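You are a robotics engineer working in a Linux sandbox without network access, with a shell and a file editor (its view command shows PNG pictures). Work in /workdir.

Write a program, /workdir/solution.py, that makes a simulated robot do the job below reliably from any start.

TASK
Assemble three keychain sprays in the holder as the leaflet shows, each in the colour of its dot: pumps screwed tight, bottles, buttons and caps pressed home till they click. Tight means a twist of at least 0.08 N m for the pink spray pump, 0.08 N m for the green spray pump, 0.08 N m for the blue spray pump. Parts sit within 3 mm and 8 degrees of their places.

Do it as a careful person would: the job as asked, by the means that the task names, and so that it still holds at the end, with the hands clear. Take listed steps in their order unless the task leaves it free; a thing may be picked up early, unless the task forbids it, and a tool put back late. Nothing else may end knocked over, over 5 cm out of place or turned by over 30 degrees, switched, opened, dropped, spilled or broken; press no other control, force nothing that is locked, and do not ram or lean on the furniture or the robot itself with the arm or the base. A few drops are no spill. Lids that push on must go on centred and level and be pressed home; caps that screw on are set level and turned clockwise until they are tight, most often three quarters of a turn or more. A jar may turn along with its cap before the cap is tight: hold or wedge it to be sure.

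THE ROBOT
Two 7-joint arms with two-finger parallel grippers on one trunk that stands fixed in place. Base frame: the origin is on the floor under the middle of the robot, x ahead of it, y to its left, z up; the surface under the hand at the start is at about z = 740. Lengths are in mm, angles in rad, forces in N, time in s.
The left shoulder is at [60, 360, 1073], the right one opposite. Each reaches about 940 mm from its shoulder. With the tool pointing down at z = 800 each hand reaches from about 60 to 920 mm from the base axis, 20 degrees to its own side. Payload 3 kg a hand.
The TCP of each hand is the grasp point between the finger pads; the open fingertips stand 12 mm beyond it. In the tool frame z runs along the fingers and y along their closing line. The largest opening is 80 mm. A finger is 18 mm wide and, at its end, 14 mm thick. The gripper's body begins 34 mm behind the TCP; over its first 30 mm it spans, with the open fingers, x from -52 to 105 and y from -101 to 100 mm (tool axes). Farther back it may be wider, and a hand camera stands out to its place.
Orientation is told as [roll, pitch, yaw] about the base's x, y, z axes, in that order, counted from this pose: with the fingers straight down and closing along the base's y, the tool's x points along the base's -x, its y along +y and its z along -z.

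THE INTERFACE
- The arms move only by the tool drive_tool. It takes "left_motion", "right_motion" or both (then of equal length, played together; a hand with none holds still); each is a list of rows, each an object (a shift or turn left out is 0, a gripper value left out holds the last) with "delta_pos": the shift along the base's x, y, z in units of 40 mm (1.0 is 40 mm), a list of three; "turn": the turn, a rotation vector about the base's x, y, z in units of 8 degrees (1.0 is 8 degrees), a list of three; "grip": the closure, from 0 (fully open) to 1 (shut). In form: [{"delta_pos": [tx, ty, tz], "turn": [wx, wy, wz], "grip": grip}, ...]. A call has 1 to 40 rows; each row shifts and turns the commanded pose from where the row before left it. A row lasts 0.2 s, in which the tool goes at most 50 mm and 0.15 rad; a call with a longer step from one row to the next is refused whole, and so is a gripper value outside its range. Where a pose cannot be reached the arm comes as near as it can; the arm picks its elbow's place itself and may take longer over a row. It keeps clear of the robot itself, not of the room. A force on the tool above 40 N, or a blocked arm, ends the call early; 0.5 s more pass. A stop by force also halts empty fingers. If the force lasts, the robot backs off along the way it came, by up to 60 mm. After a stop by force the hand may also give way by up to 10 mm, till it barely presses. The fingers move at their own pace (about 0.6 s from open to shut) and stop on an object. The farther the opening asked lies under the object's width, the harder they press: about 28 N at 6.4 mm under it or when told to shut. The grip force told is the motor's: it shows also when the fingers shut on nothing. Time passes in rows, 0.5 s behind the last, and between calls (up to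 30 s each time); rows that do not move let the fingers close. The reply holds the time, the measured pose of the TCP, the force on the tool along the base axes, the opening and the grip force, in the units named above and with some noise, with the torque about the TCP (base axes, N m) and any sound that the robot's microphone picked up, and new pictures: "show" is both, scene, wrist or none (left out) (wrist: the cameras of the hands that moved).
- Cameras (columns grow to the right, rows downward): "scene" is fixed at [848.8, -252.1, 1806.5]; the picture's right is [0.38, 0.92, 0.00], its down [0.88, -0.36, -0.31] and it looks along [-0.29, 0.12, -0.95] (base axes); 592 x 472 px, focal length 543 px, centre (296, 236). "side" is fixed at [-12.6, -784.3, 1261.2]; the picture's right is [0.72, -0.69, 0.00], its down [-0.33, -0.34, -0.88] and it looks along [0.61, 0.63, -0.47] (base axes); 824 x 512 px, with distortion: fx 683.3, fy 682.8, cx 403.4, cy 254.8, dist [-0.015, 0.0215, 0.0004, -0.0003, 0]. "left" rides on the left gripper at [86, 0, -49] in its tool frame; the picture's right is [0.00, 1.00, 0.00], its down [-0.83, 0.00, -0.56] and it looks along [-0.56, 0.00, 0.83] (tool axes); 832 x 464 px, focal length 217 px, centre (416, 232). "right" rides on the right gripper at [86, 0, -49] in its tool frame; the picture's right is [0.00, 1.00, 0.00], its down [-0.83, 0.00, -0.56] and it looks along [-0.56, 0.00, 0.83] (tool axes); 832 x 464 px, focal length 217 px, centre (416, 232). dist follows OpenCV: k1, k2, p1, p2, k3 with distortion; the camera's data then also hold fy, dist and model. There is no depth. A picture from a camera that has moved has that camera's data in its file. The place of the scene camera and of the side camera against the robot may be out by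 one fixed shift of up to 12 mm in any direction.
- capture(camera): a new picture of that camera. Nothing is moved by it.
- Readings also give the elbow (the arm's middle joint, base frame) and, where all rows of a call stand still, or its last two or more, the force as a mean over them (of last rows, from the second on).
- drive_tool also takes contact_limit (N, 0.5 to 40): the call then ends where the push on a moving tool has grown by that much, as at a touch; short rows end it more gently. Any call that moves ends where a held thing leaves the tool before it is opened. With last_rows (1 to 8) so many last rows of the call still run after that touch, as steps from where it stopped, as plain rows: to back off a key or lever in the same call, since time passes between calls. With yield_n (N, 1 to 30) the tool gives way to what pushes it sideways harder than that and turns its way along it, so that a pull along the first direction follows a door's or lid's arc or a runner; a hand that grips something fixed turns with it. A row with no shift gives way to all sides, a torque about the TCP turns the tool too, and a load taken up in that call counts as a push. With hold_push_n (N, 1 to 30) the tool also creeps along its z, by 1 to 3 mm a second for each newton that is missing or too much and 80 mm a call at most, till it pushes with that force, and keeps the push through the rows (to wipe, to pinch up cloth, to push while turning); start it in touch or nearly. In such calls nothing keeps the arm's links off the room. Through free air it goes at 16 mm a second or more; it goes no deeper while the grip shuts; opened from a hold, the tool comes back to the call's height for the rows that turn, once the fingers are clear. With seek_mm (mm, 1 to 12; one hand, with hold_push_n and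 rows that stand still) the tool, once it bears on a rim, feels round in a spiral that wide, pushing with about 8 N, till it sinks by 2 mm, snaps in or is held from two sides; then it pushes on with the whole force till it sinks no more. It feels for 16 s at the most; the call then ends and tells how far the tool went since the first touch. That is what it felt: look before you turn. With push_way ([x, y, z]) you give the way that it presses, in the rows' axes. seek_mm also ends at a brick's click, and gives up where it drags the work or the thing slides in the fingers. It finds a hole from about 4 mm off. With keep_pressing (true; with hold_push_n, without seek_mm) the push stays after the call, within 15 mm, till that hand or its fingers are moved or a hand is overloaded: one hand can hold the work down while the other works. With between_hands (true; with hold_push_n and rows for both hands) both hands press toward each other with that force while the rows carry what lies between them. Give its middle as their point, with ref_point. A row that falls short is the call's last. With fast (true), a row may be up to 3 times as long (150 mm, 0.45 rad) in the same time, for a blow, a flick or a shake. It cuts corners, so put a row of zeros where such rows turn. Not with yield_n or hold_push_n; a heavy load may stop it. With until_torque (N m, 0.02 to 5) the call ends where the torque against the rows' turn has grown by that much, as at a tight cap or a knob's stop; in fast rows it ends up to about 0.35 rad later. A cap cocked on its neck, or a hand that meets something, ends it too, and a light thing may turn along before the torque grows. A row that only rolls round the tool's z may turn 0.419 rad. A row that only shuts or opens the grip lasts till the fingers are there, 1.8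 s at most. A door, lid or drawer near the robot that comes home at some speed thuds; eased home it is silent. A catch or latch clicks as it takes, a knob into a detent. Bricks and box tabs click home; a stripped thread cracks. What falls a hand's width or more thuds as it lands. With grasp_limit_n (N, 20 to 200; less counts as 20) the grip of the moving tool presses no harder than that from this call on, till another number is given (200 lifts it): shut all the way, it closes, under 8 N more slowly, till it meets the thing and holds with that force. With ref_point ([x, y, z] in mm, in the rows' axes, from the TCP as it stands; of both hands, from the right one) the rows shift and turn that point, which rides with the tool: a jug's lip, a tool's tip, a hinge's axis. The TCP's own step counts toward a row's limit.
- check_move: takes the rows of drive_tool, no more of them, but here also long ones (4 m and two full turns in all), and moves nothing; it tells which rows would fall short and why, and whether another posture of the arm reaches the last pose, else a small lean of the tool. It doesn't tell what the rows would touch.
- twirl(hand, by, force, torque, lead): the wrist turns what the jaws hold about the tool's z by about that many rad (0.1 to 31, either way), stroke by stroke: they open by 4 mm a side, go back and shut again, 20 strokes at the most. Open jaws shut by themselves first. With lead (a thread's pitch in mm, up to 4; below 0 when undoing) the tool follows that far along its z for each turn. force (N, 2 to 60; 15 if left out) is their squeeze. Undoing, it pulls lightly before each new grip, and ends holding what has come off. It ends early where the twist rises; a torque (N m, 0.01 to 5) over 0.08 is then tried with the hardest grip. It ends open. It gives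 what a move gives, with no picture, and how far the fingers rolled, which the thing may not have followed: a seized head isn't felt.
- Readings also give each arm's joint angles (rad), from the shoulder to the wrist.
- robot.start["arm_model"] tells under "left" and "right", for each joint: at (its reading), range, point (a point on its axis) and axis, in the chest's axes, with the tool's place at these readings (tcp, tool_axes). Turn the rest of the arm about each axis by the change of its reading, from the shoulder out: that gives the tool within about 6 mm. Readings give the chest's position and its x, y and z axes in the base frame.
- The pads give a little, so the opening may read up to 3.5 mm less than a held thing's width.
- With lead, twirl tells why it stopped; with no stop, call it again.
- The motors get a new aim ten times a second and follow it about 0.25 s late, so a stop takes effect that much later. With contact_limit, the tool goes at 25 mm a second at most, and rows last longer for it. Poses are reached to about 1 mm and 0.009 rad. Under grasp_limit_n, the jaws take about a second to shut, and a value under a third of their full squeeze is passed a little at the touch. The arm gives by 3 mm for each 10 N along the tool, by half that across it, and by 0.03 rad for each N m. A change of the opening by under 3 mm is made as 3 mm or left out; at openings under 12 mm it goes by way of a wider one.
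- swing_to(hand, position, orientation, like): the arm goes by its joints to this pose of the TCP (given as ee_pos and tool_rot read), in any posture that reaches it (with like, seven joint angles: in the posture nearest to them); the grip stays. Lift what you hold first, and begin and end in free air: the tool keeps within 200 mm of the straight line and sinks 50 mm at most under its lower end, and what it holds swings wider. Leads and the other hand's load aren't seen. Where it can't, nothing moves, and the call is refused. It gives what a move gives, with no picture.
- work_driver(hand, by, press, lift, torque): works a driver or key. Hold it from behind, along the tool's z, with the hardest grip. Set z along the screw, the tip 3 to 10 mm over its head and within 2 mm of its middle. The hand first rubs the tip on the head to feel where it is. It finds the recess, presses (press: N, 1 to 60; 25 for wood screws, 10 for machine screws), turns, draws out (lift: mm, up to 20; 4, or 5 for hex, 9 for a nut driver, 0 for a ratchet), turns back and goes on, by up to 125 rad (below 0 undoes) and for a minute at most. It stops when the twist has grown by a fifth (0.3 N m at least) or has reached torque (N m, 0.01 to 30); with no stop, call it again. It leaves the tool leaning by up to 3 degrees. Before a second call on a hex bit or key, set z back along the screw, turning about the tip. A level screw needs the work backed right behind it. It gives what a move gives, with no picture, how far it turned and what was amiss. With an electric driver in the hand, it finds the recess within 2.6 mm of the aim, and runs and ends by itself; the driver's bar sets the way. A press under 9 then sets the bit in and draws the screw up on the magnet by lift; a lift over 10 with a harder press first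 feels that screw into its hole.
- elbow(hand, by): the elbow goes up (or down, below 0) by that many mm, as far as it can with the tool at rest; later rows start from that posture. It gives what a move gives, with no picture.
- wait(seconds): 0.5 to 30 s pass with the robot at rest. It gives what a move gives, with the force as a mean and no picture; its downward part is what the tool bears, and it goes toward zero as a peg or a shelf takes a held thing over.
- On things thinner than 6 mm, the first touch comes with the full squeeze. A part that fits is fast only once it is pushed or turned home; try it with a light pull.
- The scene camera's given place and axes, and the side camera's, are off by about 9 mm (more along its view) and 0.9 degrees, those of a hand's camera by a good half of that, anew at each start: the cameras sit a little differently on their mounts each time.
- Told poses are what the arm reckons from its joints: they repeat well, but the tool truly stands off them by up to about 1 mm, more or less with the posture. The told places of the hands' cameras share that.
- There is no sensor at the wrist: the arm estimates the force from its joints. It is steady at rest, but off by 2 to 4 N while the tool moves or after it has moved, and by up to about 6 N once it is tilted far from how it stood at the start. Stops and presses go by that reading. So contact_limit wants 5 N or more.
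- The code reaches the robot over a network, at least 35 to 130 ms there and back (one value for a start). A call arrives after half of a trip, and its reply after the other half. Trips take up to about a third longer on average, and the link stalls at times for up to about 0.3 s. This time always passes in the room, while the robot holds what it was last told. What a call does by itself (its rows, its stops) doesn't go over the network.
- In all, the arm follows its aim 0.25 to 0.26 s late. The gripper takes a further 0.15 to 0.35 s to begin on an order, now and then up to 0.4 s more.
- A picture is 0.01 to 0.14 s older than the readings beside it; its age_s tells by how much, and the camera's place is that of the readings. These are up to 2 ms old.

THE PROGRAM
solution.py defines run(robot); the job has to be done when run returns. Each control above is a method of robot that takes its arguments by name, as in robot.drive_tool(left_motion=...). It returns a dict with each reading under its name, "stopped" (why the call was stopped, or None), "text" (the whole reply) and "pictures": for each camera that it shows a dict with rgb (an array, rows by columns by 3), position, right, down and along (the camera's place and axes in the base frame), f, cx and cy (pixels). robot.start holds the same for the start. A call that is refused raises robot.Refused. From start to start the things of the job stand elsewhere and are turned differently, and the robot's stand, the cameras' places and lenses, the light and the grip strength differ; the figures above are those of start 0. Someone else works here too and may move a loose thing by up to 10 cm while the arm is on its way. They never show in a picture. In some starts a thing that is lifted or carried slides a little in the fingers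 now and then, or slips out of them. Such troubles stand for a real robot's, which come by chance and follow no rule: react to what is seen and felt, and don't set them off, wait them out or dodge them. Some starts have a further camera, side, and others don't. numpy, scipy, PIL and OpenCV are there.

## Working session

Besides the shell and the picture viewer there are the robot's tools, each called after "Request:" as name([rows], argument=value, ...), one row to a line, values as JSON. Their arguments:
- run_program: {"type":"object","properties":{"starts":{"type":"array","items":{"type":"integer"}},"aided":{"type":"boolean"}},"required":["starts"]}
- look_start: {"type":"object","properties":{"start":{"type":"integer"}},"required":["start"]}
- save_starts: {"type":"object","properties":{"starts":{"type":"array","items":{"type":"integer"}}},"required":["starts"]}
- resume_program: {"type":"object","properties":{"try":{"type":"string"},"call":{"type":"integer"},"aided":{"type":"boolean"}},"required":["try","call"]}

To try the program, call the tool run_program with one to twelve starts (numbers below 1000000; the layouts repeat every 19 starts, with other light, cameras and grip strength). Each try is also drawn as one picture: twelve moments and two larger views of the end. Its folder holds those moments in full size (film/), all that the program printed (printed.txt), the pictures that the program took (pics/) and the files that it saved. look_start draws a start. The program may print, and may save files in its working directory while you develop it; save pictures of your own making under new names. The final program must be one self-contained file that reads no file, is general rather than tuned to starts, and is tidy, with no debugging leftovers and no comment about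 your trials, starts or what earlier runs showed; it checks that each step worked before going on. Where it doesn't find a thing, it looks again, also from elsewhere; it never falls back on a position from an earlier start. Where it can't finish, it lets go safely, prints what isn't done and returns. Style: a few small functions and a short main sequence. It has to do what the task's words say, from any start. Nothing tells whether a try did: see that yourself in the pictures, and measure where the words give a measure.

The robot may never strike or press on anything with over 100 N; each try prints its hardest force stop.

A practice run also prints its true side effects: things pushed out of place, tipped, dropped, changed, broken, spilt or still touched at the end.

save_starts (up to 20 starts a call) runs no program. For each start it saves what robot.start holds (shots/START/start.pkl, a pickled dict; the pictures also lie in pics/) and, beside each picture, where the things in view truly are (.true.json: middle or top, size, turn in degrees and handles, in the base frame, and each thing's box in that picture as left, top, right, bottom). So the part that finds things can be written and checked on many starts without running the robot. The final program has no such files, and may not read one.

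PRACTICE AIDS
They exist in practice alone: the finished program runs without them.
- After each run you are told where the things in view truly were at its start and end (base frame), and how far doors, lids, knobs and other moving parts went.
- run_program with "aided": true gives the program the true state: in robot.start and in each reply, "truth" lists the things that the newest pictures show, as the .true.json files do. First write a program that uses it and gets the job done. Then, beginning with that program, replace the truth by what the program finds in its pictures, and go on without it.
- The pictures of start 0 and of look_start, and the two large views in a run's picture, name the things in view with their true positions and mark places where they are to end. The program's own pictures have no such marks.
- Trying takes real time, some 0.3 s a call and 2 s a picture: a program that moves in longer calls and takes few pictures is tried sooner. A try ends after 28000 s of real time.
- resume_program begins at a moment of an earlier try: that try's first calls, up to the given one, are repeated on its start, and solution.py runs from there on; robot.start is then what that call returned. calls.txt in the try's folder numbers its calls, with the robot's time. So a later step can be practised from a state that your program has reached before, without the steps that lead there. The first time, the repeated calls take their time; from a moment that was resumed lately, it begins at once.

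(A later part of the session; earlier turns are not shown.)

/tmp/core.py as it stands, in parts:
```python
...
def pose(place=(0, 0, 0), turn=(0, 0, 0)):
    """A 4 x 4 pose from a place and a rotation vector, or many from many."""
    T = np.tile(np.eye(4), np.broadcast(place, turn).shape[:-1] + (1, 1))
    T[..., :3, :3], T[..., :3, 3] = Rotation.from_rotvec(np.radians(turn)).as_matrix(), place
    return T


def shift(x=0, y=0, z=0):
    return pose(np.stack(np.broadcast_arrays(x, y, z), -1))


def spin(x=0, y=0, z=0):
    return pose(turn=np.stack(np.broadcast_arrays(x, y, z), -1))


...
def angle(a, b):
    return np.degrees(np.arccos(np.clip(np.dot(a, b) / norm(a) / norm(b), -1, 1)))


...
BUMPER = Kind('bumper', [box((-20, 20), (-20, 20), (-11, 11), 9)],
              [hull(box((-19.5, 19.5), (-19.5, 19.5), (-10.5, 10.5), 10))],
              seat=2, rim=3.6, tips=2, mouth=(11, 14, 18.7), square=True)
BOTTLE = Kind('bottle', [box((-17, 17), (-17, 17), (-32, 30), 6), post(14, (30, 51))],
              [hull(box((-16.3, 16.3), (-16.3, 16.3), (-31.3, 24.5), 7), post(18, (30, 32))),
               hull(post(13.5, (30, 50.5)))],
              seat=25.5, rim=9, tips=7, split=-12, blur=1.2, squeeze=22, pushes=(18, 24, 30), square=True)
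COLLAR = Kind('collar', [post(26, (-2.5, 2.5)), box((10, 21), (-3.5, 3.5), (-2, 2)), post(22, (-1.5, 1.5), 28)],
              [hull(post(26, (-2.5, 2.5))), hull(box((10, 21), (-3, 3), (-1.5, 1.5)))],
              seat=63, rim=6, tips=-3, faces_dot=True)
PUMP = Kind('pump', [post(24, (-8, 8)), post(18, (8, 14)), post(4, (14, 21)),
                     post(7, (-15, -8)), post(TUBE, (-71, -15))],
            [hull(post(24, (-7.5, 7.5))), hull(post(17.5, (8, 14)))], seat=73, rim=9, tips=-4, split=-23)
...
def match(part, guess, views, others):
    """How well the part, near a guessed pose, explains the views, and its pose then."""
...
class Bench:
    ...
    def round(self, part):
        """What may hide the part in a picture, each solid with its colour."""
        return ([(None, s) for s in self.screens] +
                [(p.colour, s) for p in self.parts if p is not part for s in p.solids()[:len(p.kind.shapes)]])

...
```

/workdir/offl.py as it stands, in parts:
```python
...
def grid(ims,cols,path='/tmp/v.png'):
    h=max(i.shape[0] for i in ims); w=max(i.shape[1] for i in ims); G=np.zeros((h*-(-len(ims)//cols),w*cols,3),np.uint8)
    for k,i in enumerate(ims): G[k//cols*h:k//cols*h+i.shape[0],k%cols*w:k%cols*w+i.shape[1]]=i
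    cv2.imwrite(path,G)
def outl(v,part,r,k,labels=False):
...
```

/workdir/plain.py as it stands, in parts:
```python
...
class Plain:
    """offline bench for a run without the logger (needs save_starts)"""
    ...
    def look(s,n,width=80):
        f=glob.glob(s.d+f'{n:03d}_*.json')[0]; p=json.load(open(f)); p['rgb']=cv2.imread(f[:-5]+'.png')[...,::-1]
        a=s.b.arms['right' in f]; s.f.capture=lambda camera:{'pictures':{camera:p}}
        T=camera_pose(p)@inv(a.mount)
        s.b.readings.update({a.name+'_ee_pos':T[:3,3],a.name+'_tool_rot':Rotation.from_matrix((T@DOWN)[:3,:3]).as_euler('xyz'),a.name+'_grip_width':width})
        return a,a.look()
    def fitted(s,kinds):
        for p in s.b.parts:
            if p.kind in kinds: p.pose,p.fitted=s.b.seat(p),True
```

View /tmp/a.png

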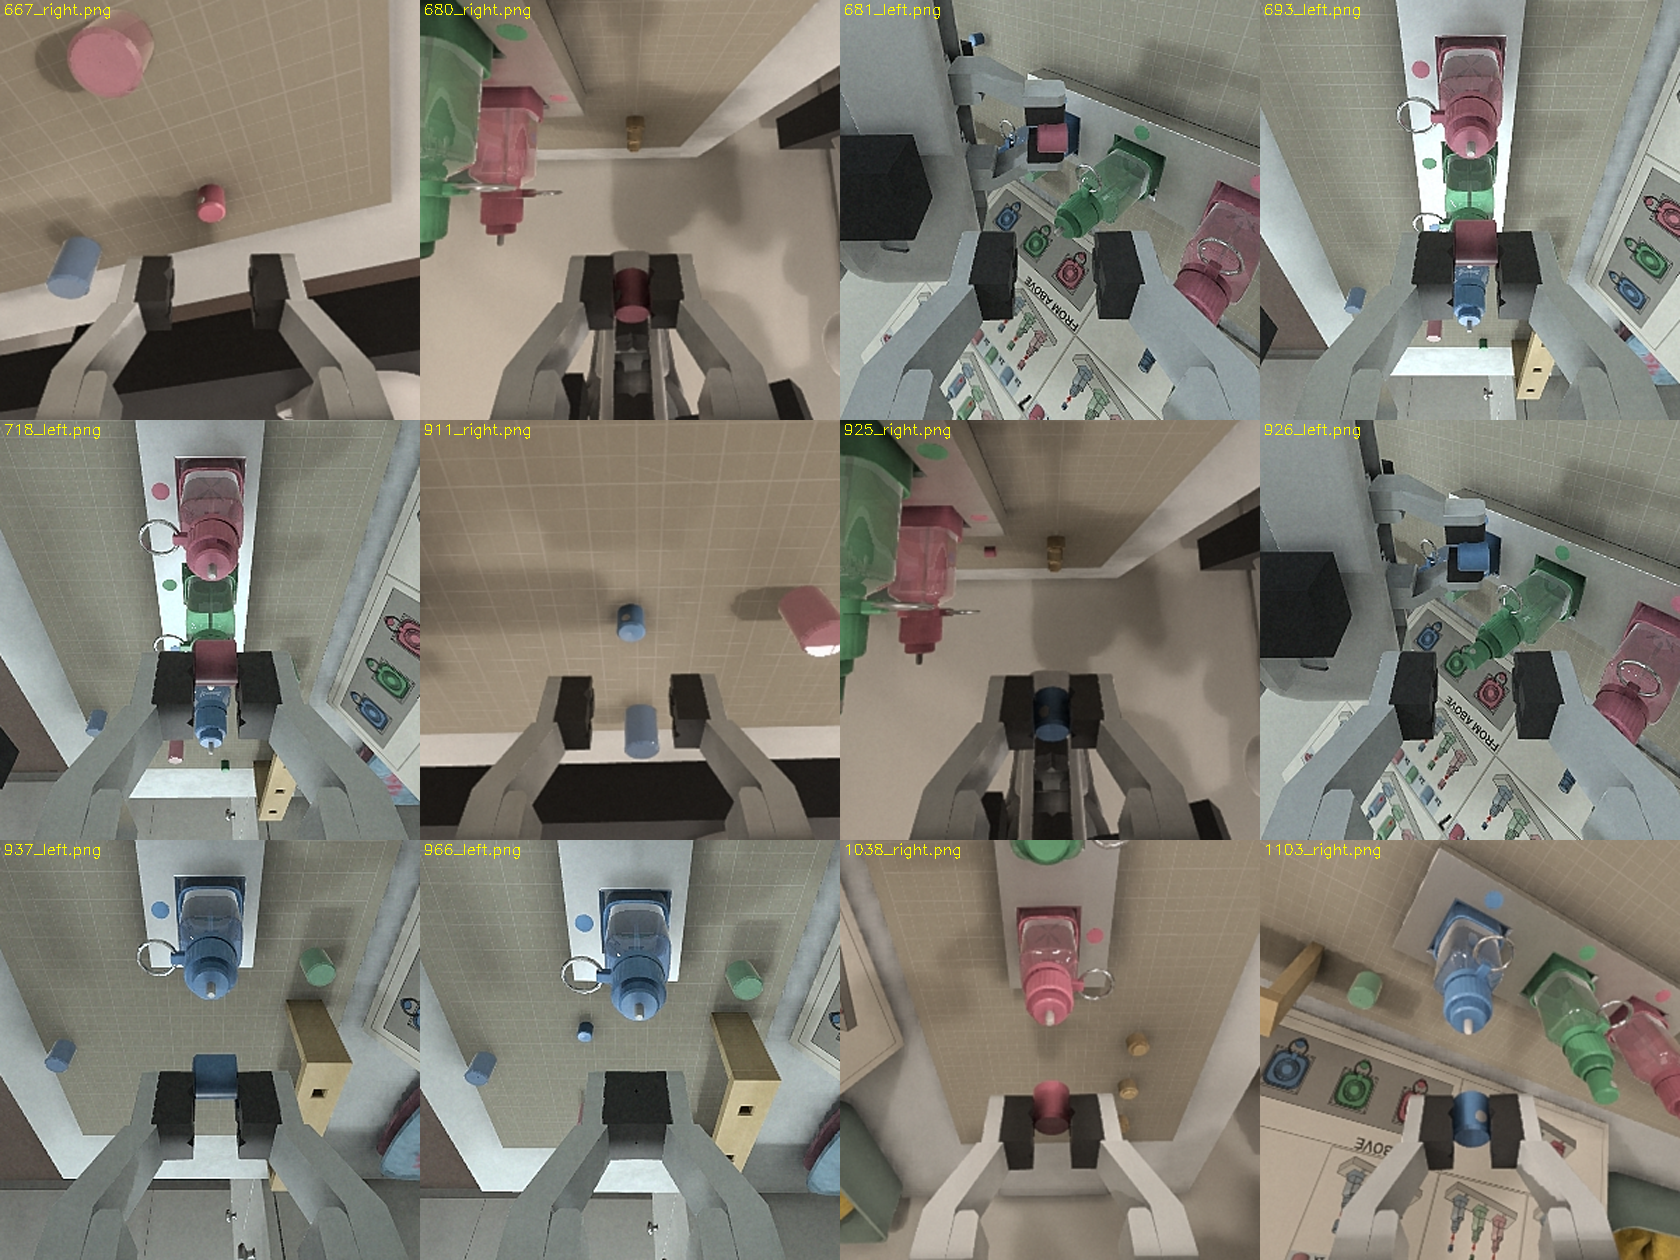

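```bash
cd /workdir; cat src/c_view.py src/d_parts.py
```

```text
# ------------------------------------------------------------------ pictures

# For each colour: its way in the plane of log(red/green), log(blue/green), and how far out it begins.
HUES = {'pink': ((0.97, 0.24), 0.18), 'green': ((-0.88, -0.47), 0.15), 'blue': ((-0.65, 0.76), 0.135)}
# For each colour: weights of red, green and blue that give nothing on the mat and the table.
TINTS = {'pink': (1, -1.45, 0.45), 'green': (-1, 1.45, -0.45), 'blue': (-1, 0, 1)}


def camera_pose(picture):
    T = shift(*picture['position'])
    T[:3, :3] = Rotation.from_matrix(np.c_[picture['right'], picture['down'], picture['along']]).as_matrix()
    return T


class View:
    """A picture with its camera's pose, its colours labelled, and the hand that shows in it."""

    def __init__(self, picture, white=None):
        self.rgb, self.f = np.ascontiguousarray(picture['rgb']), picture['f']
        self.centre = np.array([picture['cx'], picture['cy']]) - 0.5
        self.camera = self.told = camera_pose(picture)
        self.tool, self.hand = None, []
        logs = np.log(cv2.GaussianBlur(self.rgb.astype(np.float32), (0, 0), 0.7) + 4)
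        chroma = logs[..., ::2] - logs[..., 1:2]
        if white is None:
            white = np.median(chroma[::4, ::4][logs[::4, ::4, 1] >= np.median(logs[::4, ::4, 1])], axis=0)
        self.white, self.gain = white, np.exp([-white[0], 0, -white[1]])
        chroma -= white
        self.labels = np.full(chroma.shape[:2], -1, np.int8)
        for colour, ((a, b), least) in HUES.items():
            out, aside = chroma @ np.float32([a, b]), chroma @ np.float32([-b, a])
            self.labels[(out > least) & (np.abs(aside) < 0.45 * out + 0.03)] = COLOURS.index(colour)
        self.labels[[0, -1]] = self.labels[:, [0, -1]] = -1

    @property
    def eye(self):
        return self.camera[:3, 3]

    def project(self, points, camera=None):
        q = apply(inv(self.camera if camera is None else camera), points)
        return q[..., :2] / np.maximum(q[..., 2:], 1) * self.f + self.centre

    def on_level(self, pixel, z):
        ray = self.camera[:3, :3] @ np.r_[(pixel - self.centre) / self.f, 1]
        return self.eye + ray * (z - self.eye[2]) / ray[2]

    def inside(self, pixels, margin=3):
        return ((pixels > margin) & (pixels < np.array(self.rgb.shape[1::-1]) - 1 - margin)).all(-1)

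    def sees(self, points, solids=()):
        return self.inside(self.project(points)) & ~in_the_way(points, self.eye, self.hand + list(solids)).any(0)

    def labels_at(self, pixels):
        at = np.int_(np.clip(pixels + 0.5, 0, np.array(self.labels.shape[::-1]) - 1))
        return self.labels[at[..., 1], at[..., 0]]

    def richness(self, points, colour):
        """How strongly the colour shows at an array of points."""
        logs = np.log(self.sample(self.project(points)) + 2)
        return (logs[..., ::2] - logs[..., 1:2]) @ HUES[colour][0]

    def sample(self, pixels):
        """The balanced colours at an array of pixels."""
        flat = np.float32(pixels).reshape(-1, *pixels.shape[-2:])
        return cv2.remap(self.rgb, flat, None, cv2.INTER_LINEAR).reshape(*pixels.shape[:-1], 3) * self.gain


def dot_spots(view, colour):
    """The middles of the dot-sized patches of a colour, taken to lie at the holder's height."""
    _, _, stats, centres = cv2.connectedComponentsWithStats(np.uint8(view.labels == COLOURS.index(colour)))
    spots = []
    for area, pixel in zip(stats[1:, 4], centres[1:]):
        place, right, down = [view.on_level(pixel + d, HOLDER_TOP) for d in ((0, 0), (1, 0), (0, 1))]
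        size = np.sqrt(area * norm(np.cross(right - place, down - place)) * 4 / np.pi)
        if area > 5 and 0.6 < size / DOT_SIZE < 1.45 and norm(place[:2]) < 1000:
            spots.append(place)
    return spots


def dot_row(view):
    """The holder's pose and its colours from right to left, if the view shows its three dots."""
    rows = []
    for row in product(*[dot_spots(view, colour) for colour in COLOURS]):
        a, b, c = sorted(row, key=lambda place: place[1])
        error = max(abs(norm(a - c) / 2 - DOT_PITCH) / 3, norm((a + c) / 2 - b))
        if error < 2.5 and angle(c - a, (0, 1, 0)) < 20:
            order = [COLOURS[i] for i in np.argsort(np.array(row)[:, 1])]
            rows.append((error, pose(b, (0, 0, heading(c - a) - 90)) @ shift(x=DOT_TO_POCKET), order))
    return min(rows, key=first)[1:] if rows else None


def dot_pixel(view, colour, expected, within, solids=()):
    """Where the middle of a dot lies in the picture, or None if the dot is not wholly in view."""
    place = min(dot_spots(view, colour), key=lambda spot: norm(spot - expected), default=None)
    if place is None or norm(place - expected) > within:
        return None
    offsets = np.stack(np.meshgrid(*[np.arange(-11, 11.5, 0.5)] * 2, [0]), -1)[:, :, 0]
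    out = norm(offsets, axis=-1)
    for _ in range(2):
        tint = view.sample(view.project(place + offsets)) @ TINTS[colour]
        inner, outer = np.median(tint[out < 3.5]), np.median(tint[out > 8.5])
        weight = np.clip(((tint - outer) / max(inner - outer, 1) - 0.2) / 0.6, 0, 1) * (out < 9.5) + 1e-9
        place = place + np.tensordot(weight, offsets) / weight.sum()
    size = np.sqrt(weight.sum() / np.pi)
    if abs(size / DOT_SIZE - 1) < 0.15 and view.sees(place + 0.7 * offsets[::11, ::11].reshape(-1, 3), solids).all():
        return view.project(place)


def shape_middle(pixels):
    moments = cv2.moments(cv2.convexHull(np.float32(pixels)))
    return np.array([moments['m10'], moments['m01']]) / moments['m00']


def pad_pixel(views, pad):
    """Where the middle of a black finger pad lies in the pictures."""
    u, v = np.int_(views[0].project(apply(views[0].tool, pad.pose[:3, 3])))
    grey = np.median([view.rgb[v - 50:v + 50, u - 45:u + 45].mean(-1) for view in views], axis=0)
    black = np.median(grey[45:55, 40:50])
    patches, _ = ndimage.label(ndimage.binary_opening(grey < black + 0.25 * (np.median(grey) - black), iterations=2))
    rows, columns = np.nonzero(patches == np.median(patches[45:55, 40:50]))
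    return np.array([columns.mean() + u - 45, rows.mean() + v - 50])


def calibrate(views, holder, dots):
    """How a hand camera sits on its mount and where its arm finds the holder, from the dots and the open pads."""
    def unpack(x):
        return pose(x[:3], x[3:6]), holder @ pose(x[6:9], (0, 0, x[9]))

    def errors(x):
        fix, found = unpack(x)
        misses = [view.project(apply(found, dots[colour]), view.told @ fix) - pixel for view, colour, pixel in seen]
        for pad, pixel in pads:
            outline = views[0].project(apply(views[0].tool, corners(pad)), views[0].told @ fix)
            misses.append(shape_middle(outline) - pixel)
        return np.r_[np.ravel(misses), x * (0.03, 0.03, 0.02, 0.3, 0.3, 0.3, 0, 0, 0.2, 0)]

    x, pads = np.zeros(10), []
    for within in (35, 6):
        seen = [(view, colour, dot_pixel(view, colour, apply(unpack(x)[1], dots[colour]), within))
                for view in views for colour in COLOURS]
        seen = [entry for entry in seen if entry[2] is not None]
        if len(seen) < 7:
            return None
        result = least_squares(lambda dx: errors(x + dx - 1), np.ones(10), loss='soft_l1', f_scale=0.3, diff_step=0.01)
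        x = x + result.x - 1
        for view in views:
            view.camera = view.told @ unpack(x)[0]
        pads = [(pad, pad_pixel(views, pad)) for pad in OPEN_PADS]
    return unpack(x)



# ------------------------------------------------------------------ finding the parts

CELL = 3.5


class Part:
    def __init__(self, kind, colour, where=None):
        self.kind, self.colour, self.pose = kind, colour, where
        self.fast = False       # it has clicked, or has been screwed tight
        self.fitted = False
        self.chances = 2        # to move it out of a tight corner before its turn

    def __str__(self):
        return f'{self.colour} {self.kind.name}'

    def solids(self):
        return [] if self.pose is None else moved(self.pose, self.kind.solids)


def outline(view, shapes):
    """Points on the outline of the shapes in a view, their pixels and the outline's normals there."""
    hulls, found = [], []
    for points in shapes:
        pixels = view.project(points)
        order = cv2.convexHull(np.float32(pixels), returnPoints=False)[:, 0]
        ring = np.c_[points, pixels][np.r_[order, order[0]]]
        edges = np.diff(ring, axis=0)
        lengths = norm(edges[:, 3:], axis=1) + 1e-9
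        normals = edges[:, [4, 3]] * (1, -1) / lengths[:, None]
        ends = np.cumsum(lengths)
        count = int(np.clip(ends[-1] / 2, 8, 90))
        along = (np.arange(count) + 0.5) * ends[-1] / count
        i = np.searchsorted(ends, along)
        points = ring[i + 1, :3] - edges[i, :3] * ((ends[i] - along) / lengths[i])[:, None]
        hulls.append((normals, (normals * ring[1:, 3:]).sum(1)))
        found.append(np.c_[points, view.project(points), normals[i]])
    for i, j in permutations(range(len(shapes)), 2):
        beyond = found[i][:, 3:5] + found[i][:, 5:]
        found[i] = found[i][(beyond @ hulls[j][0].T - hulls[j][1]).max(1) > 0.5]
    return np.split(np.concatenate(found), (3, 5), axis=1)


def edge_misses(view, colour, pixels, normals, reach):
    """How far out the colour's edge lies from each outline point, if there is one, and if that can be told."""
    line = pixels[:, None] + np.linspace(-reach, reach, 13)[:, None] * normals[:, None]
    labels = view.labels_at(line)
    own = labels == COLOURS.index(colour)
    told = own[:, :3].any(1) | (labels[:, :7] < 0).all(1)
    edge = own[:, :4].any(1) & ~own[:, -2:].any(1)
    cover = own.mean(1)
    if reach < 3.5:
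        tint = view.sample(line) @ TINTS[colour]
        inner, outer = tint[:, :5].max(1, keepdims=True), tint[:, -2:].mean(1, keepdims=True)
        share = np.clip(((tint - outer) / np.maximum(inner - outer, 1) - 0.15) / 0.7, 0, 1)
        share = np.maximum.accumulate(share[:, ::-1], axis=1)
        cover = np.where(edge, share.mean(1), cover)
    return (cover - 0.5) * 2 * reach * 13 / 12, edge, told


def best_views(part, views, others):
    """The nearest views of the part, each with the solids that may hide it and those of its colour in line with it."""
    middle, size = part.pose[None, :3, 3], max(norm(shape, axis=1).max() for shape in part.kind.shapes) + 8
    solids, chosen = [s for _, s in others], []
    for view in sorted(views, key=lambda view: norm(view.eye - middle)):
        if view.inside(view.project(middle[0]), 5 - size / 2) and len(chosen) < 6:
            front = in_the_way(middle, view.eye, solids, size)[:, 0]
            line = in_the_way(2 * middle - view.eye, view.eye, solids, size)[:, 0]
            blockers = [s for s, hides in zip(solids, front) if hides]
            if view.sees(apply(part.pose, part.kind.shapes[0][::9]), blockers).mean() > 0.2:
                alike = [s for (colour, s), on in zip(others, line) if on and colour == part.colour]
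                chosen.append((view, blockers, alike))
    return chosen


def outline_errors(part, view, blockers, alike, axes, reach):
    """For points on the part's outline: how they move with its pose, how far they miss the edge, and if they count."""
    points, pixels, normals = outline(view, [apply(part.pose, shape) for shape in part.kind.shapes])
    unit = max(1, part.kind.blur * view.f / norm(view.eye - part.pose[:3, 3]))
    miss, edge, told = edge_misses(view, part.colour, pixels, normals * unit, reach)
    told &= view.sees(points, blockers) & ~in_the_way(2 * points - view.eye, view.eye, alike).any(0)
    q = apply(inv(view.camera), points)
    slope = np.c_[normals, -(normals * q[:, :2]).sum(1) / q[:, 2]] * view.f / unit / q[:, 2:] @ view.camera[:3, :3].T
    twist = np.radians(np.cross(points - part.pose[:3, 3], slope))
    if part.kind in (PUMP, BUTTON, CAP):
        twist -= np.outer(twist @ part.pose[:3, 2], part.pose[:3, 2])
    return np.c_[slope @ axes, twist @ axes, np.ones(len(q))][told], miss[told], edge[told] | (reach > 3.5)


def fit(part, views, others=(), slack=(20, 20, 20, 30, 30, 30), axes=np.eye(3), reaches=(7, 5, 3, 3)):
    """Move the part so that its outline lies on its colour's edges, and tell what share of it then does.

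    slack is how far it may shift along and turn about the axes; others are (colour, solid) round it.
    """
    start, stiff, views = part.pose, 1 / np.r_[slack, 0.3], best_views(part, views, others)
    for reach in reaches:
        errors = [(np.zeros((0, 7)), [], [])] + [outline_errors(part, *view, axes, reach) for view in views]
        slopes, misses, good = map(np.concatenate, zip(*errors))
        gone, step = np.r_[(part.pose - start)[:3, 3] @ axes, turn_between(start, part.pose) @ axes, 0], np.zeros(7)
        for _ in range(4):
            weights = 0.5 * good / (1 + ((misses - slopes @ step) / (0.7 if reach < 3.5 else reach / 2)) ** 2)
            step = np.linalg.solve(slopes.T * weights @ slopes + np.diag(stiff ** 2),
                                   slopes.T @ (weights * misses) - stiff ** 2 * gone)
        part.pose = pose(part.pose[:3, 3] + axes @ step[:3], axes @ step[3:6]) @ shift(*-part.pose[:3, 3]) @ part.pose
    return (good * np.exp(-(misses - slopes @ step) ** 2 / 2)).sum() / (len(good) + 25)


def tube_scores(views, middle, axes):
    """For each axis of a pump, how clearly a thin line shows where its tube would then be (0 to 1)."""
    points = middle - np.linspace(18, 66, 9)[:, None] * axes[:, None]
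    total, count = np.zeros((2, len(axes)))
    for view, blockers, _ in views:
        across = np.cross(axes, middle - view.eye)
        across *= max(1, norm(middle - view.eye) / view.f) / norm(across, axis=1, keepdims=True)
        strip = points[:, :, None] + np.arange(-5, 6)[:, None] * across[:, None, None]
        grey = np.log(view.sample(view.project(strip)).mean(-1) + 8)
        left, right = grey[..., 3:-3] - grey[..., :-6], grey[..., 3:-3] - grey[..., 6:]
        ridge = np.maximum(np.minimum(left, right), -0.6 * np.maximum(left, right)).max(-1)
        seen = view.sees(points.reshape(-1, 3), blockers).reshape(ridge.shape)
        total += (np.clip(ridge / 0.12, 0, 1) * seen).sum(1)
        count += seen.sum(1)
    return total / (count + 5)


def by_tab(part, views, most=180):
    """A collar's pose, turned by at most so much till its tab lies where its colour shows."""
    poses = part.pose @ spin(z=np.arange(-most, most, 5))
    tabs = apply(poses, list(product((15, 17, 19), (-2, 0, 2), [0])))
    cover = [(view.labels_at(view.project(tabs)) == COLOURS.index(part.colour)).mean(1) for view in views]
    return poses[np.argmax(np.sum(cover, axis=0))]


def variants(part, views, others):
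    """The poses about the part's middle that its main piece cannot tell apart, each with what else speaks for it."""
    T, middle = part.pose, part.pose[:3, 3]
    if part.kind is PUMP and T[2, 2] < 0.9:
        poses = np.array([pose(middle, (0, 0, yaw)) @ spin(y=tilt)
                          for yaw in range(0, 360, 4) for tilt in (90, 80, 100)])
        scores = tube_scores(best_views(part, views, others), middle, poses[:, :3, 2]).reshape(-1, 3) * (1, 0.8, 0.8)
        best = scores.max(1)
        peaks = sorted(np.flatnonzero(best == ndimage.maximum_filter1d(best, 15, mode='wrap')), key=best.item)
        return [(poses[3 * i + scores[i].argmax()], 0.4 * min(best[i], 0.8) - 0.2) for i in peaks[-3:]]
    if part.kind is COLLAR:
        return [(by_tab(part, views), 0)]
    return [(T, 0)] + [(T @ spin(x=180), 0)] * (part.kind is BOTTLE)


def match(part, guess, views, others):
    """How well the part, near a guessed pose, explains the views, and its pose then."""
    part, results = Part(part.kind, part.colour, guess), []
    if part.kind in (PUMP, COLLAR):
        fit(part, views, others, slack=(20, 20, 20, 1, 1, 1), reaches=(7, 4))
    for part.pose, bonus in variants(part, views, others):
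        share = fit(part, views, others, slack=(20, 20, 20) + (2 if part.kind is PUMP else 10,) * 3)
        results.append((share + bonus, part.pose))
    return max(results, key=first)


def coloured_space(bench, views):
    """For each colour, the points over the table that show it in nearly all views that see them."""
    grid = np.mgrid[-231:225:CELL, -548:540:CELL, -25:34:CELL].reshape(3, -1).T
    points, votes, space = apply(bench.origin, grid), np.zeros((4, len(grid)), np.uint8), {}
    gaudy = moved(bench.origin, LEAFLET + CLUTTER)
    for view in views:
        votes[view.labels_at(view.project(points)), np.arange(len(grid))] += 1
    for number, colour in enumerate(COLOURS):
        some = points[votes[number] >= min(3, len(views))]
        some = some[(distance(some, bench.furniture) > 1) & (distance(some, gaudy) > 7)]
        yes, no = np.zeros((2, len(some)))
        for view in views:
            labels, seen = view.labels_at(view.project(some)), view.sees(some, bench.screens)
            yes += seen & (labels == number)
            no += seen & (labels < 0)
        space[colour] = some[(yes >= 2) & (no <= 0.2 * yes)]
    return space


def halves(clump):
    along = (clump - clump.mean(0)) @ np.linalg.eigh(np.cov(clump.T))[1][:, -1]
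    return [clump[along < 0], clump[along >= 0]] if np.ptp(along) > 40 and len(clump) < 900 else []


def clumps(points):
    """The connected groups of points, and the halves of those that may be two small parts that touch."""
    if len(points) == 0:
        return []
    cells = tuple(np.int_((points - points.min(0)) / (1.1 * CELL)).T)
    filled = np.zeros(np.max(cells, axis=1) + 1, bool)
    filled[cells] = True
    numbers = ndimage.label(filled)[0][cells]
    found = [points[numbers == n] for n in np.flatnonzero(np.bincount(numbers) >= 8)]
    return found + [half for clump in found for half in halves(clump)]


def guesses(kind, clump):
    """The few resting poses in which the kind of part best fills a clump."""
    solids = kind.solids[:len(kind.shapes)]
    volume = sum(2 * s.half[2] * (4 * s.half[0] * s.half[1] - 0.86 * s.radius ** 2) for s in solids) / CELL ** 3
    if not 0.25 < len(clump) / volume < 8:
        return []
    thin = max(1, len(clump) // 300)
    points, ranked = clump[::thin], []
    for tilt in (90,) if kind is PUMP else (0, 90):
        tries = []
        for yaw in range(0, 180 if tilt else 90 if kind.square else 1, 15):
            T = pose(points.mean(0), (0, 0, yaw)) @ spin(y=tilt)
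            for reach in (8, 4, 1):
                inside = distance(points, moved(T, solids)) < reach
                T[:3, 3] = points[inside].mean(0) if inside.any() else T[:3, 3]
            common = min(inside.sum() * thin, volume)
            tries.append((common / (len(clump) + volume - common), T))
        ranked.append(max(tries, key=first))
    best = max(ranked, key=first)[0]
    return [T for overlap, T in ranked if overlap > max(0.2, 0.7 * best)]


def search(bench, views):
    """Give each part that has no pose the clump of its colour which it explains best."""
    for colour, space in coloured_space(bench, views).items():
        kin, tried = [part for part in bench.parts if part.colour == colour], {}
        while True:
            space = space[distance(space, [s for part in kin for s in part.solids()]) > 4]
            options = []
            for part, clump in product([part for part in kin if part.pose is None], clumps(space)):
                key = str(part), clump.tobytes()
                if key not in tried:
                    tried[key] = [match(part, T, views, bench.round(part)) for T in guesses(part.kind, clump)]
                options += [(share, T, part) for share, T in tried[key]]
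            share, T, part = max(options, key=first, default=(0, None, None))
            if share < 0.33:
                break
            part.pose = T
```

```bash
cd /workdir; cat src/e_bench.py | sed -n 1,400p; cat offl.py
```

```text
# ------------------------------------------------------------------ the bench

class Bench:
    """The robot's two arms and what is known about the things in front of them."""

    def __init__(self, robot):
        self.robot, self.readings = robot, dict(robot.start)
        self.arms = [Arm(self, 'left'), Arm(self, 'right')]
        self.origin = None      # where the holder was found,
        self.holder = None      # and where it is now
        self.dots = {}
        self.floor = self.fixtures = self.furniture = self.screens = []
        self.surveys = self.clicks = self.pops = 0
        self.parts = [Part(kind, colour) for kind in KINDS for colour in COLOURS]

    def other(self, arm):
        return self.arms[arm is self.arms[0]]

    def nearest_arms(self, part):
        return sorted(self.arms, key=lambda arm: -arm.side * part.pose[1, 3])

    def things(self, but=None):
        """What stands on or round the table."""
        return self.fixtures + [s for part in self.parts if part is not but for s in part.solids()]

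    def obstacles(self, arm):
        return self.floor + self.things() + self.other(arm).body()

    def seat(self, part):
        return self.holder @ shift(0, self.dots[part.colour][1], part.kind.seat) @ spin(z=180)

    def under(self, part):
        """The parts of its colour that are fitted, from the lowest up."""
        return [other for other in self.parts if other.fitted and other.colour == part.colour]

    def round(self, part):
        """What may hide the part in a picture, each solid with its colour."""
        return ([(None, s) for s in self.screens] +
                [(p.colour, s) for p in self.parts if p is not part for s in p.solids()[:len(p.kind.shapes)]])

    def set_origin(self, origin):
        self.origin = self.holder = origin
        self.floor = moved(origin, [TABLE, MAT])
        self.set_holder(origin)
        for arm in self.arms:
            arm.rest[1, 3] = origin[1, 3] - 50 + arm.side * 470

    def set_holder(self, holder):
        for part in self.parts:
            part.pose = holder @ inv(self.holder) @ part.pose if part.fitted else part.pose
        self.holder = holder
        self.screens = moved(holder, [HOLDER]) + moved(self.origin, RACK + LEAFLET + CLUTTER)
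        self.fixtures = self.screens + moved(self.origin, [WALL] + POSTS)
        self.furniture = self.floor + self.fixtures


def find_holder(bench):
    """Find the row of dots in the first pictures, or else in new ones from higher up."""
    def views():
        pictures = bench.robot.start['pictures']
        yield from (View(pictures[name]) for name in ('right', 'left', 'scene'))
        for (x, y), arm in product(((480, 180), (400, 260), (560, 160)), bench.arms):
            arm.swing(shift(x, arm.side * y, 1020) @ DOWN)
            yield arm.look()

    row = next(filter(None, map(dot_row, views())), None)
    if row is None:
        raise Trouble('the holder was not found')
    bench.set_origin(row[0])
    bench.dots = {colour: (-DOT_TO_POCKET, DOT_PITCH * i, 0) for i, colour in enumerate(row[1], -1)}


def track_holder(bench, views):
    """Follow the holder, which slides on the mat when it is pushed, by those of its dots that show."""
    rows = [row[0] for row in map(dot_row, views) if row and norm((row[0] - bench.holder)[:2, 3]) > 12]
    if len(rows) > 2:
        bench.set_holder(shift(z=bench.holder[2, 3] - HOLDER_TOP) @ rows[0])
    solids = [s for part in bench.parts for s in part.solids()[:len(part.kind.shapes)]]
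    solids += [s for arm in bench.arms for s in moved(arm.tool, arm.load())]
    slopes, misses, in_sight = [], [], False
    for colour, (x, y, _) in bench.dots.items():
        dot = apply(bench.holder, (x, y, 0))
        in_sight |= any(view.sees(dot + corners(post(2 * DOT_SIZE, (0, 0))), solids).all() for view in views)
        pixels = [dot_pixel(view, colour, dot, 12, solids) for view in views]
        seen = [view.on_level(pixel, dot[2]) for view, pixel in zip(views, pixels) if pixel is not None]
        if seen:
            slopes += [(1, 0, -np.radians(y)), (0, 1, np.radians(x))]
            misses += list((np.median(seen, axis=0) - dot) @ bench.holder[:3, :2])
    if misses:
        stiff = np.diag([1, 1, 2]) * (0.15 if np.abs(misses).max() > 1.7 else 1.7)
        x, y, yaw = np.linalg.lstsq(np.r_[stiff, slopes], np.r_[0, 0, 0, misses])[0]
        bench.set_holder(bench.holder @ pose((x, y, 0), (0, 0, yaw)))
    elif in_sight:
        raise Trouble('the holder is not where it was')


def view_from(arm, tools):
    """A picture from the first of the poses that the arm can take and in which its fingers can open and shut freely."""
    def free(tool):
        return all(room([tool], opening, arm.bench.obstacles(arm)) > 10 for opening in (80, 40, 0))

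    for tool in islice(filter(arm.reaches, filter(free, tools)), 3):
        with suppress(NoWay):
            arm.swing(tool)
            arm.grip(80)
            return arm.look()
    raise NoWay(f'the {arm.name} arm finds no place to look from')


def tour(bench, arm):
    """Pictures of the arm's half of the bench and of the holder, from all sides and each time a little elsewhere."""
    views, (dx, dy, height) = [], ((0, 0, 180), (25, 40, 200), (-20, -30, 195))[bench.surveys % 3]
    bench.other(arm).park()
    for x, y, yaw in ((-170, 270, 0), (-150, 0, 0), (-40, -120, 65), (160, 250, 180), (100, 430, -85), (-70, 190, -65)):
        eye = bench.origin @ shift(x + dx, arm.side * (y + dy), height)
        turns = spin(z=arm.side * (yaw + np.array([0, 25, -25, 50, -50])))
        with suppress(NoWay):
            views.append(view_from(arm, eye @ turns @ shift(x=86) @ DOWN))
    return views


def measure_holder(bench, tours):
    """Calibrate both hand cameras on the holder's dots, and make the arms agree on where it stands."""
    found = [calibrate(views, bench.holder, bench.dots) for views in tours]
    if any(result is None for result in found):
        raise Trouble("the holder's dots were not seen well enough")
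    (_, left), (_, right) = found
    bench.set_origin(pose((left + right)[:3, 3] / 2, turn_between(left, right) / 2) @ shift(*-left[:3, 3]) @ left)
    for arm, views, (fix, holder) in zip(bench.arms, tours, found):
        arm.fix, arm.bias = fix, shift(*(bench.holder - holder)[:3, 3])
        arm.white = np.median([view.white for view in views], axis=0)
        for view in views:
            view.camera = arm.bias @ view.camera


def survey(bench):
    """Look over the whole bench and find every part that is not fitted yet."""
    if bench.origin is None:
        find_holder(bench)
    tours = [tour(bench, arm) for arm in bench.arms]
    bench.surveys += 1
    if bench.arms[0].white is None:
        measure_holder(bench, tours)
    for part in bench.parts:
        part.pose = part.pose if part.fitted else None
    views = tours[0] + tours[1]
    track_holder(bench, views)
    for colour in COLOURS:
        part = next((part for part in bench.parts if part.colour == colour and not part.fitted), None)
        if part and bench.surveys > 1:
            share, T = match(part, bench.seat(part), views, bench.round(part))
            part.pose = T if share > 0.5 and abs(T[2, 3] - bench.seat(part)[2, 3] - 3) < 5 else None
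            part.fitted = part.fast and part.pose is not None
    search(bench, views)
import pickle,glob,sys,time,numpy as np,cv2,json
from mont import mont
np.set_printoptions(precision=2,suppress=True,linewidth=200)
SRC=''.join(open(f).read() for f in sorted(glob.glob('/workdir/src/*.py')))
open('/tmp/core.py','w').write(SRC)
exec(compile(SRC,'/tmp/core.py','exec'))
def load(d):
    out=[]
    with open(d+'/calls.pkl','rb') as f:
        while True:
            try: n,kw,r=pickle.load(f)
            except Exception: break
            out.append((n,kw,r))
    return out
def dec(p): return {**p,'rgb':cv2.imdecode(p['rgb'],1)} if p['rgb'].ndim<3 else p
class Fake:
    """kinematic stand-in"""
    class Refused(Exception): pass
    def __init__(s,start): s.start=start; s.st={**start,'text':''}; s.t=0; s.log=[]
    def swing_to(s,hand,position,orientation,like):
        dq=np.abs(np.array(like)-s.st[hand+'_joint angles']).max(); s.t+=dq/.65+.7
        s.log.append((hand,np.round(position),np.round(like,2),round(dq,2),s.st[('left' if hand=='right' else 'right')+'_joint angles']))
        s.st.update({hand+'_ee_pos':position,hand+'_tool_rot':orientation,hand+'_joint angles':like,'stopped':None}); return dict(s.st)
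    def capture(s,camera): return {'pictures':s.start['pictures']}
def truth_of(C):
    T={}
    for n,kw,r in C:
        for t in r.get('truth',[]): T[t['name']]=t
    return T
def survey_of(d):
    """bench with holder, and uncalibrated views per arm"""
    C=load(d); st=dict(C[0][2]); st['pictures']={k:dec(p) for k,p in st['pictures'].items()}
    f=Fake(st); b=Bench(f); find_holder(b); V={'left':[],'right':[]}
    for n,kw,r in C:
        if n=='capture':
            f.capture=lambda camera,r=r:{'pictures':{camera:dec(r['pictures'][camera])}}
            a=b.arms[kw['camera']=='right']; V[a.name].append(a.look())
            if len(V['right'])==6: break
    T=truth_of(C[:28]); H=np.array(T['blue key ring collar']['centre'])+[98,-275,5]
    return b,V,T,H
TN={'bumper':'bottle bumper','bottle':'mini bottle','collar':'key ring collar','pump':'spray pump','button':'spray button','cap':'dust cap'}
TC={'bumper':[0,0,0],'bottle':[0,0,9.5],'collar':[12.5,0,0],'pump':[0,0,-25],'button':[0,0,0],'cap':[0,0,0]}
def calibrated(d):
    b,V,T,H=survey_of(d)
    measure_holder(b,[V['left'],V['right']])
    return b,V['left']+V['right'],T,H
def report(p,T):
    if p.pose is None: return f'{p} MISSING'
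    t=T.get(p.colour+' '+TN[p.kind.name]); c=apply(p.pose,TC[p.kind.name]); tilt=angle(p.pose[:3,2],(0,0,1))
    e=c-t['centre'] if t else c
    return f'{str(p):13s} sh {getattr(p,"share",0):.2f} riv {getattr(p,"rival",0):.2f} flip {getattr(p,"flip",0):.2f} err {e.round(1)} tilt {tilt:.0f}/{t["tilt"] if t else "?"}'
def draw(v,solids,im=None,k=1,col=(0,255,255)):
    if im is None: im=cv2.resize(v.rgb[...,::-1],None,fx=k,fy=k,interpolation=cv2.INTER_CUBIC)
    for s in solids:
        X=corners(s)
        if apply(inv(v.camera),X)[:,2].min()<5: continue
        h=cv2.convexHull(np.float32((v.project(X)+.5)*k-.5)); cv2.polylines(im,[np.int32(np.clip(h,-9000,9000)*16)],True,col,1,cv2.LINE_AA,4)
    return im
def crop(v,X,r,k,solids=(),sol2=()):
    u,w=v.project(X); import copy
    c=copy.copy(v); c.centre=v.centre-[int(u)-r,int(w)-r]
    c.rgb=cv2.warpAffine(v.rgb,np.float32([[1,0,r-int(u)],[0,1,r-int(w)]]),(2*r,2*r))
    return draw(c,sol2,draw(c,solids,k=k),k,(0,0,255))
class Run:
    def __init__(s,d):
        s.d=d=d if d.startswith('runs') else 'runs/'+d; s.C=load(d); s.L={}
        with open(d+'/looks.pkl','rb') as f:
            while True:
                try: l=pickle.load(f)
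                except Exception: break
                s.L[l['n']]=l
    def view(s,n):
        l=s.L[n]; v=View(dec(s.C[n][2]['pictures'][l['arm']]),l['white']); v.camera,v.tool=l['camera'],l['tool']
        v.hand=moved(v.tool,PALM[:1]+fingers(l['width'])); return v
    def bench(s,n):
        l=s.L[n]; st=dict(s.C[0][2]); st['pictures']={k:dec(p) for k,p in st['pictures'].items()}
        for c in s.C[:n]: st.update({k:v for k,v in c[2].items() if k!='pictures'})
        b=Bench(Fake(dict(s.C[0][2],pictures=st['pictures']))); b.readings.update(st); b.robot.st.update(st); b.set_origin(l.get('origin',l['holder'])); b.set_holder(l['holder']); b.dots=l['dots']; b.P={str(p):p for p in b.parts}
        for p in b.parts: p.pose,p.fitted=l['poses'][str(p)]
        for a in b.arms:
            m=[x for x in s.L.values() if x['arm']==a.name and x['white'] is not None]
            if m: a.fix,a.bias,a.white=m[0]['fix'],m[0]['bias'],m[0]['white']
            a.part=b.P.get(l['holds'][a.name][0]); a.hold=l['holds'][a.name][1]
        return b
    def truth(s,n,name):
        c,k=name.split(); return s.L[n]['truth'].get(c+' '+TN[k])
    def find(s,tag,part=''): return [n for n,l in s.L.items() if tag in l['tags'] and part in l['part']]
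def grid(ims,cols,path='/tmp/v.png'):
    h=max(i.shape[0] for i in ims); w=max(i.shape[1] for i in ims); G=np.zeros((h*-(-len(ims)//cols),w*cols,3),np.uint8)
    for k,i in enumerate(ims): G[k//cols*h:k//cols*h+i.shape[0],k%cols*w:k%cols*w+i.shape[1]]=i
    cv2.imwrite(path,G)
def outl(v,part,r,k,labels=False):
    X=part.pose[:3,3]; im=crop(v,X,r,k); u,w=np.int_(v.project(X)); o=np.array([u-r,w-r])
    if labels:
        lab=cv2.warpAffine(np.uint8(v.labels==COLOURS.index(part.colour)),np.float32([[1,0,-o[0]],[0,1,-o[1]]]),(2*r,2*r))
        cs,_=cv2.findContours(cv2.resize(lab,None,fx=k,fy=k,interpolation=cv2.INTER_NEAREST),cv2.RETR_LIST,cv2.CHAIN_APPROX_NONE); cv2.drawContours(im,cs,-1,(255,255,255),1)
    _,px,_=outline(v,[apply(part.pose,sh) for sh in part.kind.shapes])
    for p in px: cv2.circle(im,tuple(np.int_((p-o+.5)*k-.5)),1,(0,255,255),-1)
    return im
```

```bash
cd /workdir; export OMP_NUM_THREADS=1 OPENBLAS_NUM_THREADS=1; cat > t91.py <<'E'
from plain import *
P=Plain('036_start222'); b=P.b; P.fitted((BUMPER,BOTTLE,COLLAR,PUMP))
ims=[]
for name,ns,xyz in (('pink button',(660,663,667),None),('green button',(786,791,794),None),('green button',(874,879,882),None),('blue button',(905,908,911),None)):
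    V=[P.look(n,80)[1] for n in ns]; p=b.P[name]
    t=V[2].tool; m=np.r_[t[:2,3],754.5]
    p.pose=shift(*m)
    starts=[shift(*m)]+[pose(m,(0,0,yaw))@spin(y=90) for yaw in range(0,180,30)]
    for VV in (V[:2],V):
        R=[match(p,T,VV,b.round(p)) for T in starts]
        print(name,len(VV),[(round(s,2),round(angle(T[:3,2],(0,0,1))),round(T[2,3],1)) for s,T in R])
    R=[match(p,T,V[:2],b.round(p)) for T in starts]
    for T in (R[0][1],max(R[1:],key=first)[1]):
        p.pose=T
        ims+=[outl(v,p,20,7,True) for v in V]
    p.pose=None
grid(ims,6,'/tmp/a.png')
E
python t91.py
```

```text
pink button 2 [(np.float64(0.47), 10, np.float64(754.1)), (np.float64(0.53), 85, np.float64(754.1)), (np.float64(0.32), 86, np.float64(754.8)), (np.float64(0.33), 82, np.float64(754.0)), (np.float64(0.36), 95, np.float64(752.3)), (np.float64(0.5), 89, np.float64(753.6)), (np.float64(0.53), 91, np.float64(753.9))]
pink button 3 [(np.float64(0.58), 2, np.float64(753.9)), (np.float64(0.49), 92, np.float64(753.9)), (np.float64(0.35), 92, np.float64(754.8)), (np.float64(0.35), 93, np.float64(753.4)), (np.float64(0.37), 80, np.float64(753.3)), (np.float64(0.52), 82, np.float64(753.5)), (np.float64(0.51), 86, np.float64(753.7))]
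green button 2 [(np.float64(0.59), 2, np.float64(754.2)), (np.float64(0.48), 87, np.float64(753.4)), (np.float64(0.5), 94, np.float64(754.5)), (np.float64(0.49), 94, np.float64(755.0)), (np.float64(0.44), 87, np.float64(756.2)), (np.float64(0.4), 90, np.float64(753.0)), (np.float64(0.47), 96, np.float64(753.7))]
green button 3 [(np.float64(0.57), 1, np.float64(754.3)), (np.float64(0.49), 86, np.float64(753.4)), (np.float64(0.5), 94, np.float64(754.5)), (np.float64(0.48), 93, np.float64(754.9)), (np.float64(0.38), 85, np.float64(755.5)), (np.float64(0.4), 89, np.float64(752.9)), (np.float64(0.46), 95, np.float64(753.6))]
green button 2 [(np.float64(0.55), 3, np.float64(754.3)), (np.float64(0.5), 87, np.float64(753.5)), (np.float64(0.52), 94, np.float64(754.8)), (np.float64(0.48), 94, np.float64(755.3)), (np.float64(0.43), 86, np.float64(756.3)), (np.float64(0.39), 90, np.float64(752.9)), (np.float64(0.5), 95, np.float64(753.8))]
green button 3 [(np.float64(0.49), 2, np.float64(754.4)), (np.float64(0.47), 89, np.float64(753.4)), (np.float64(0.52), 94, np.float64(754.8)), (np.float64(0.45), 94, np.float64(755.1)), (np.float64(0.39), 83, np.float64(755.6)), (np.float64(0.36), 90, np.float64(753.0)), (np.float64(0.5), 95, np.float64(753.8))]
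blue button 2 [(np.float64(0.49), 12, np.float64(754.1)), (np.float64(0.55), 90, np.float64(754.2)), (np.float64(0.46), 84, np.float64(754.5)), (np.float64(0.3), 79, np.float64(753.8)), (np.float64(0.42), 93, np.float64(752.7)), (np.float64(0.41), 97, np.float64(753.2)), (np.float64(0.54), 89, np.float64(753.9))]
blue button 3 [(np.float64(0.54), 11, np.float64(754.1)), (np.float64(0.49), 87, np.float64(754.0)), (np.float64(0.46), 86, np.float64(754.1)), (np.float64(0.34), 92, np.float64(754.2)), (np.float64(0.37), 89, np.float64(753.5)), (np.float64(0.41), 95, np.float64(752.9)), (np.float64(0.52), 86, np.float64(753.8))]
```

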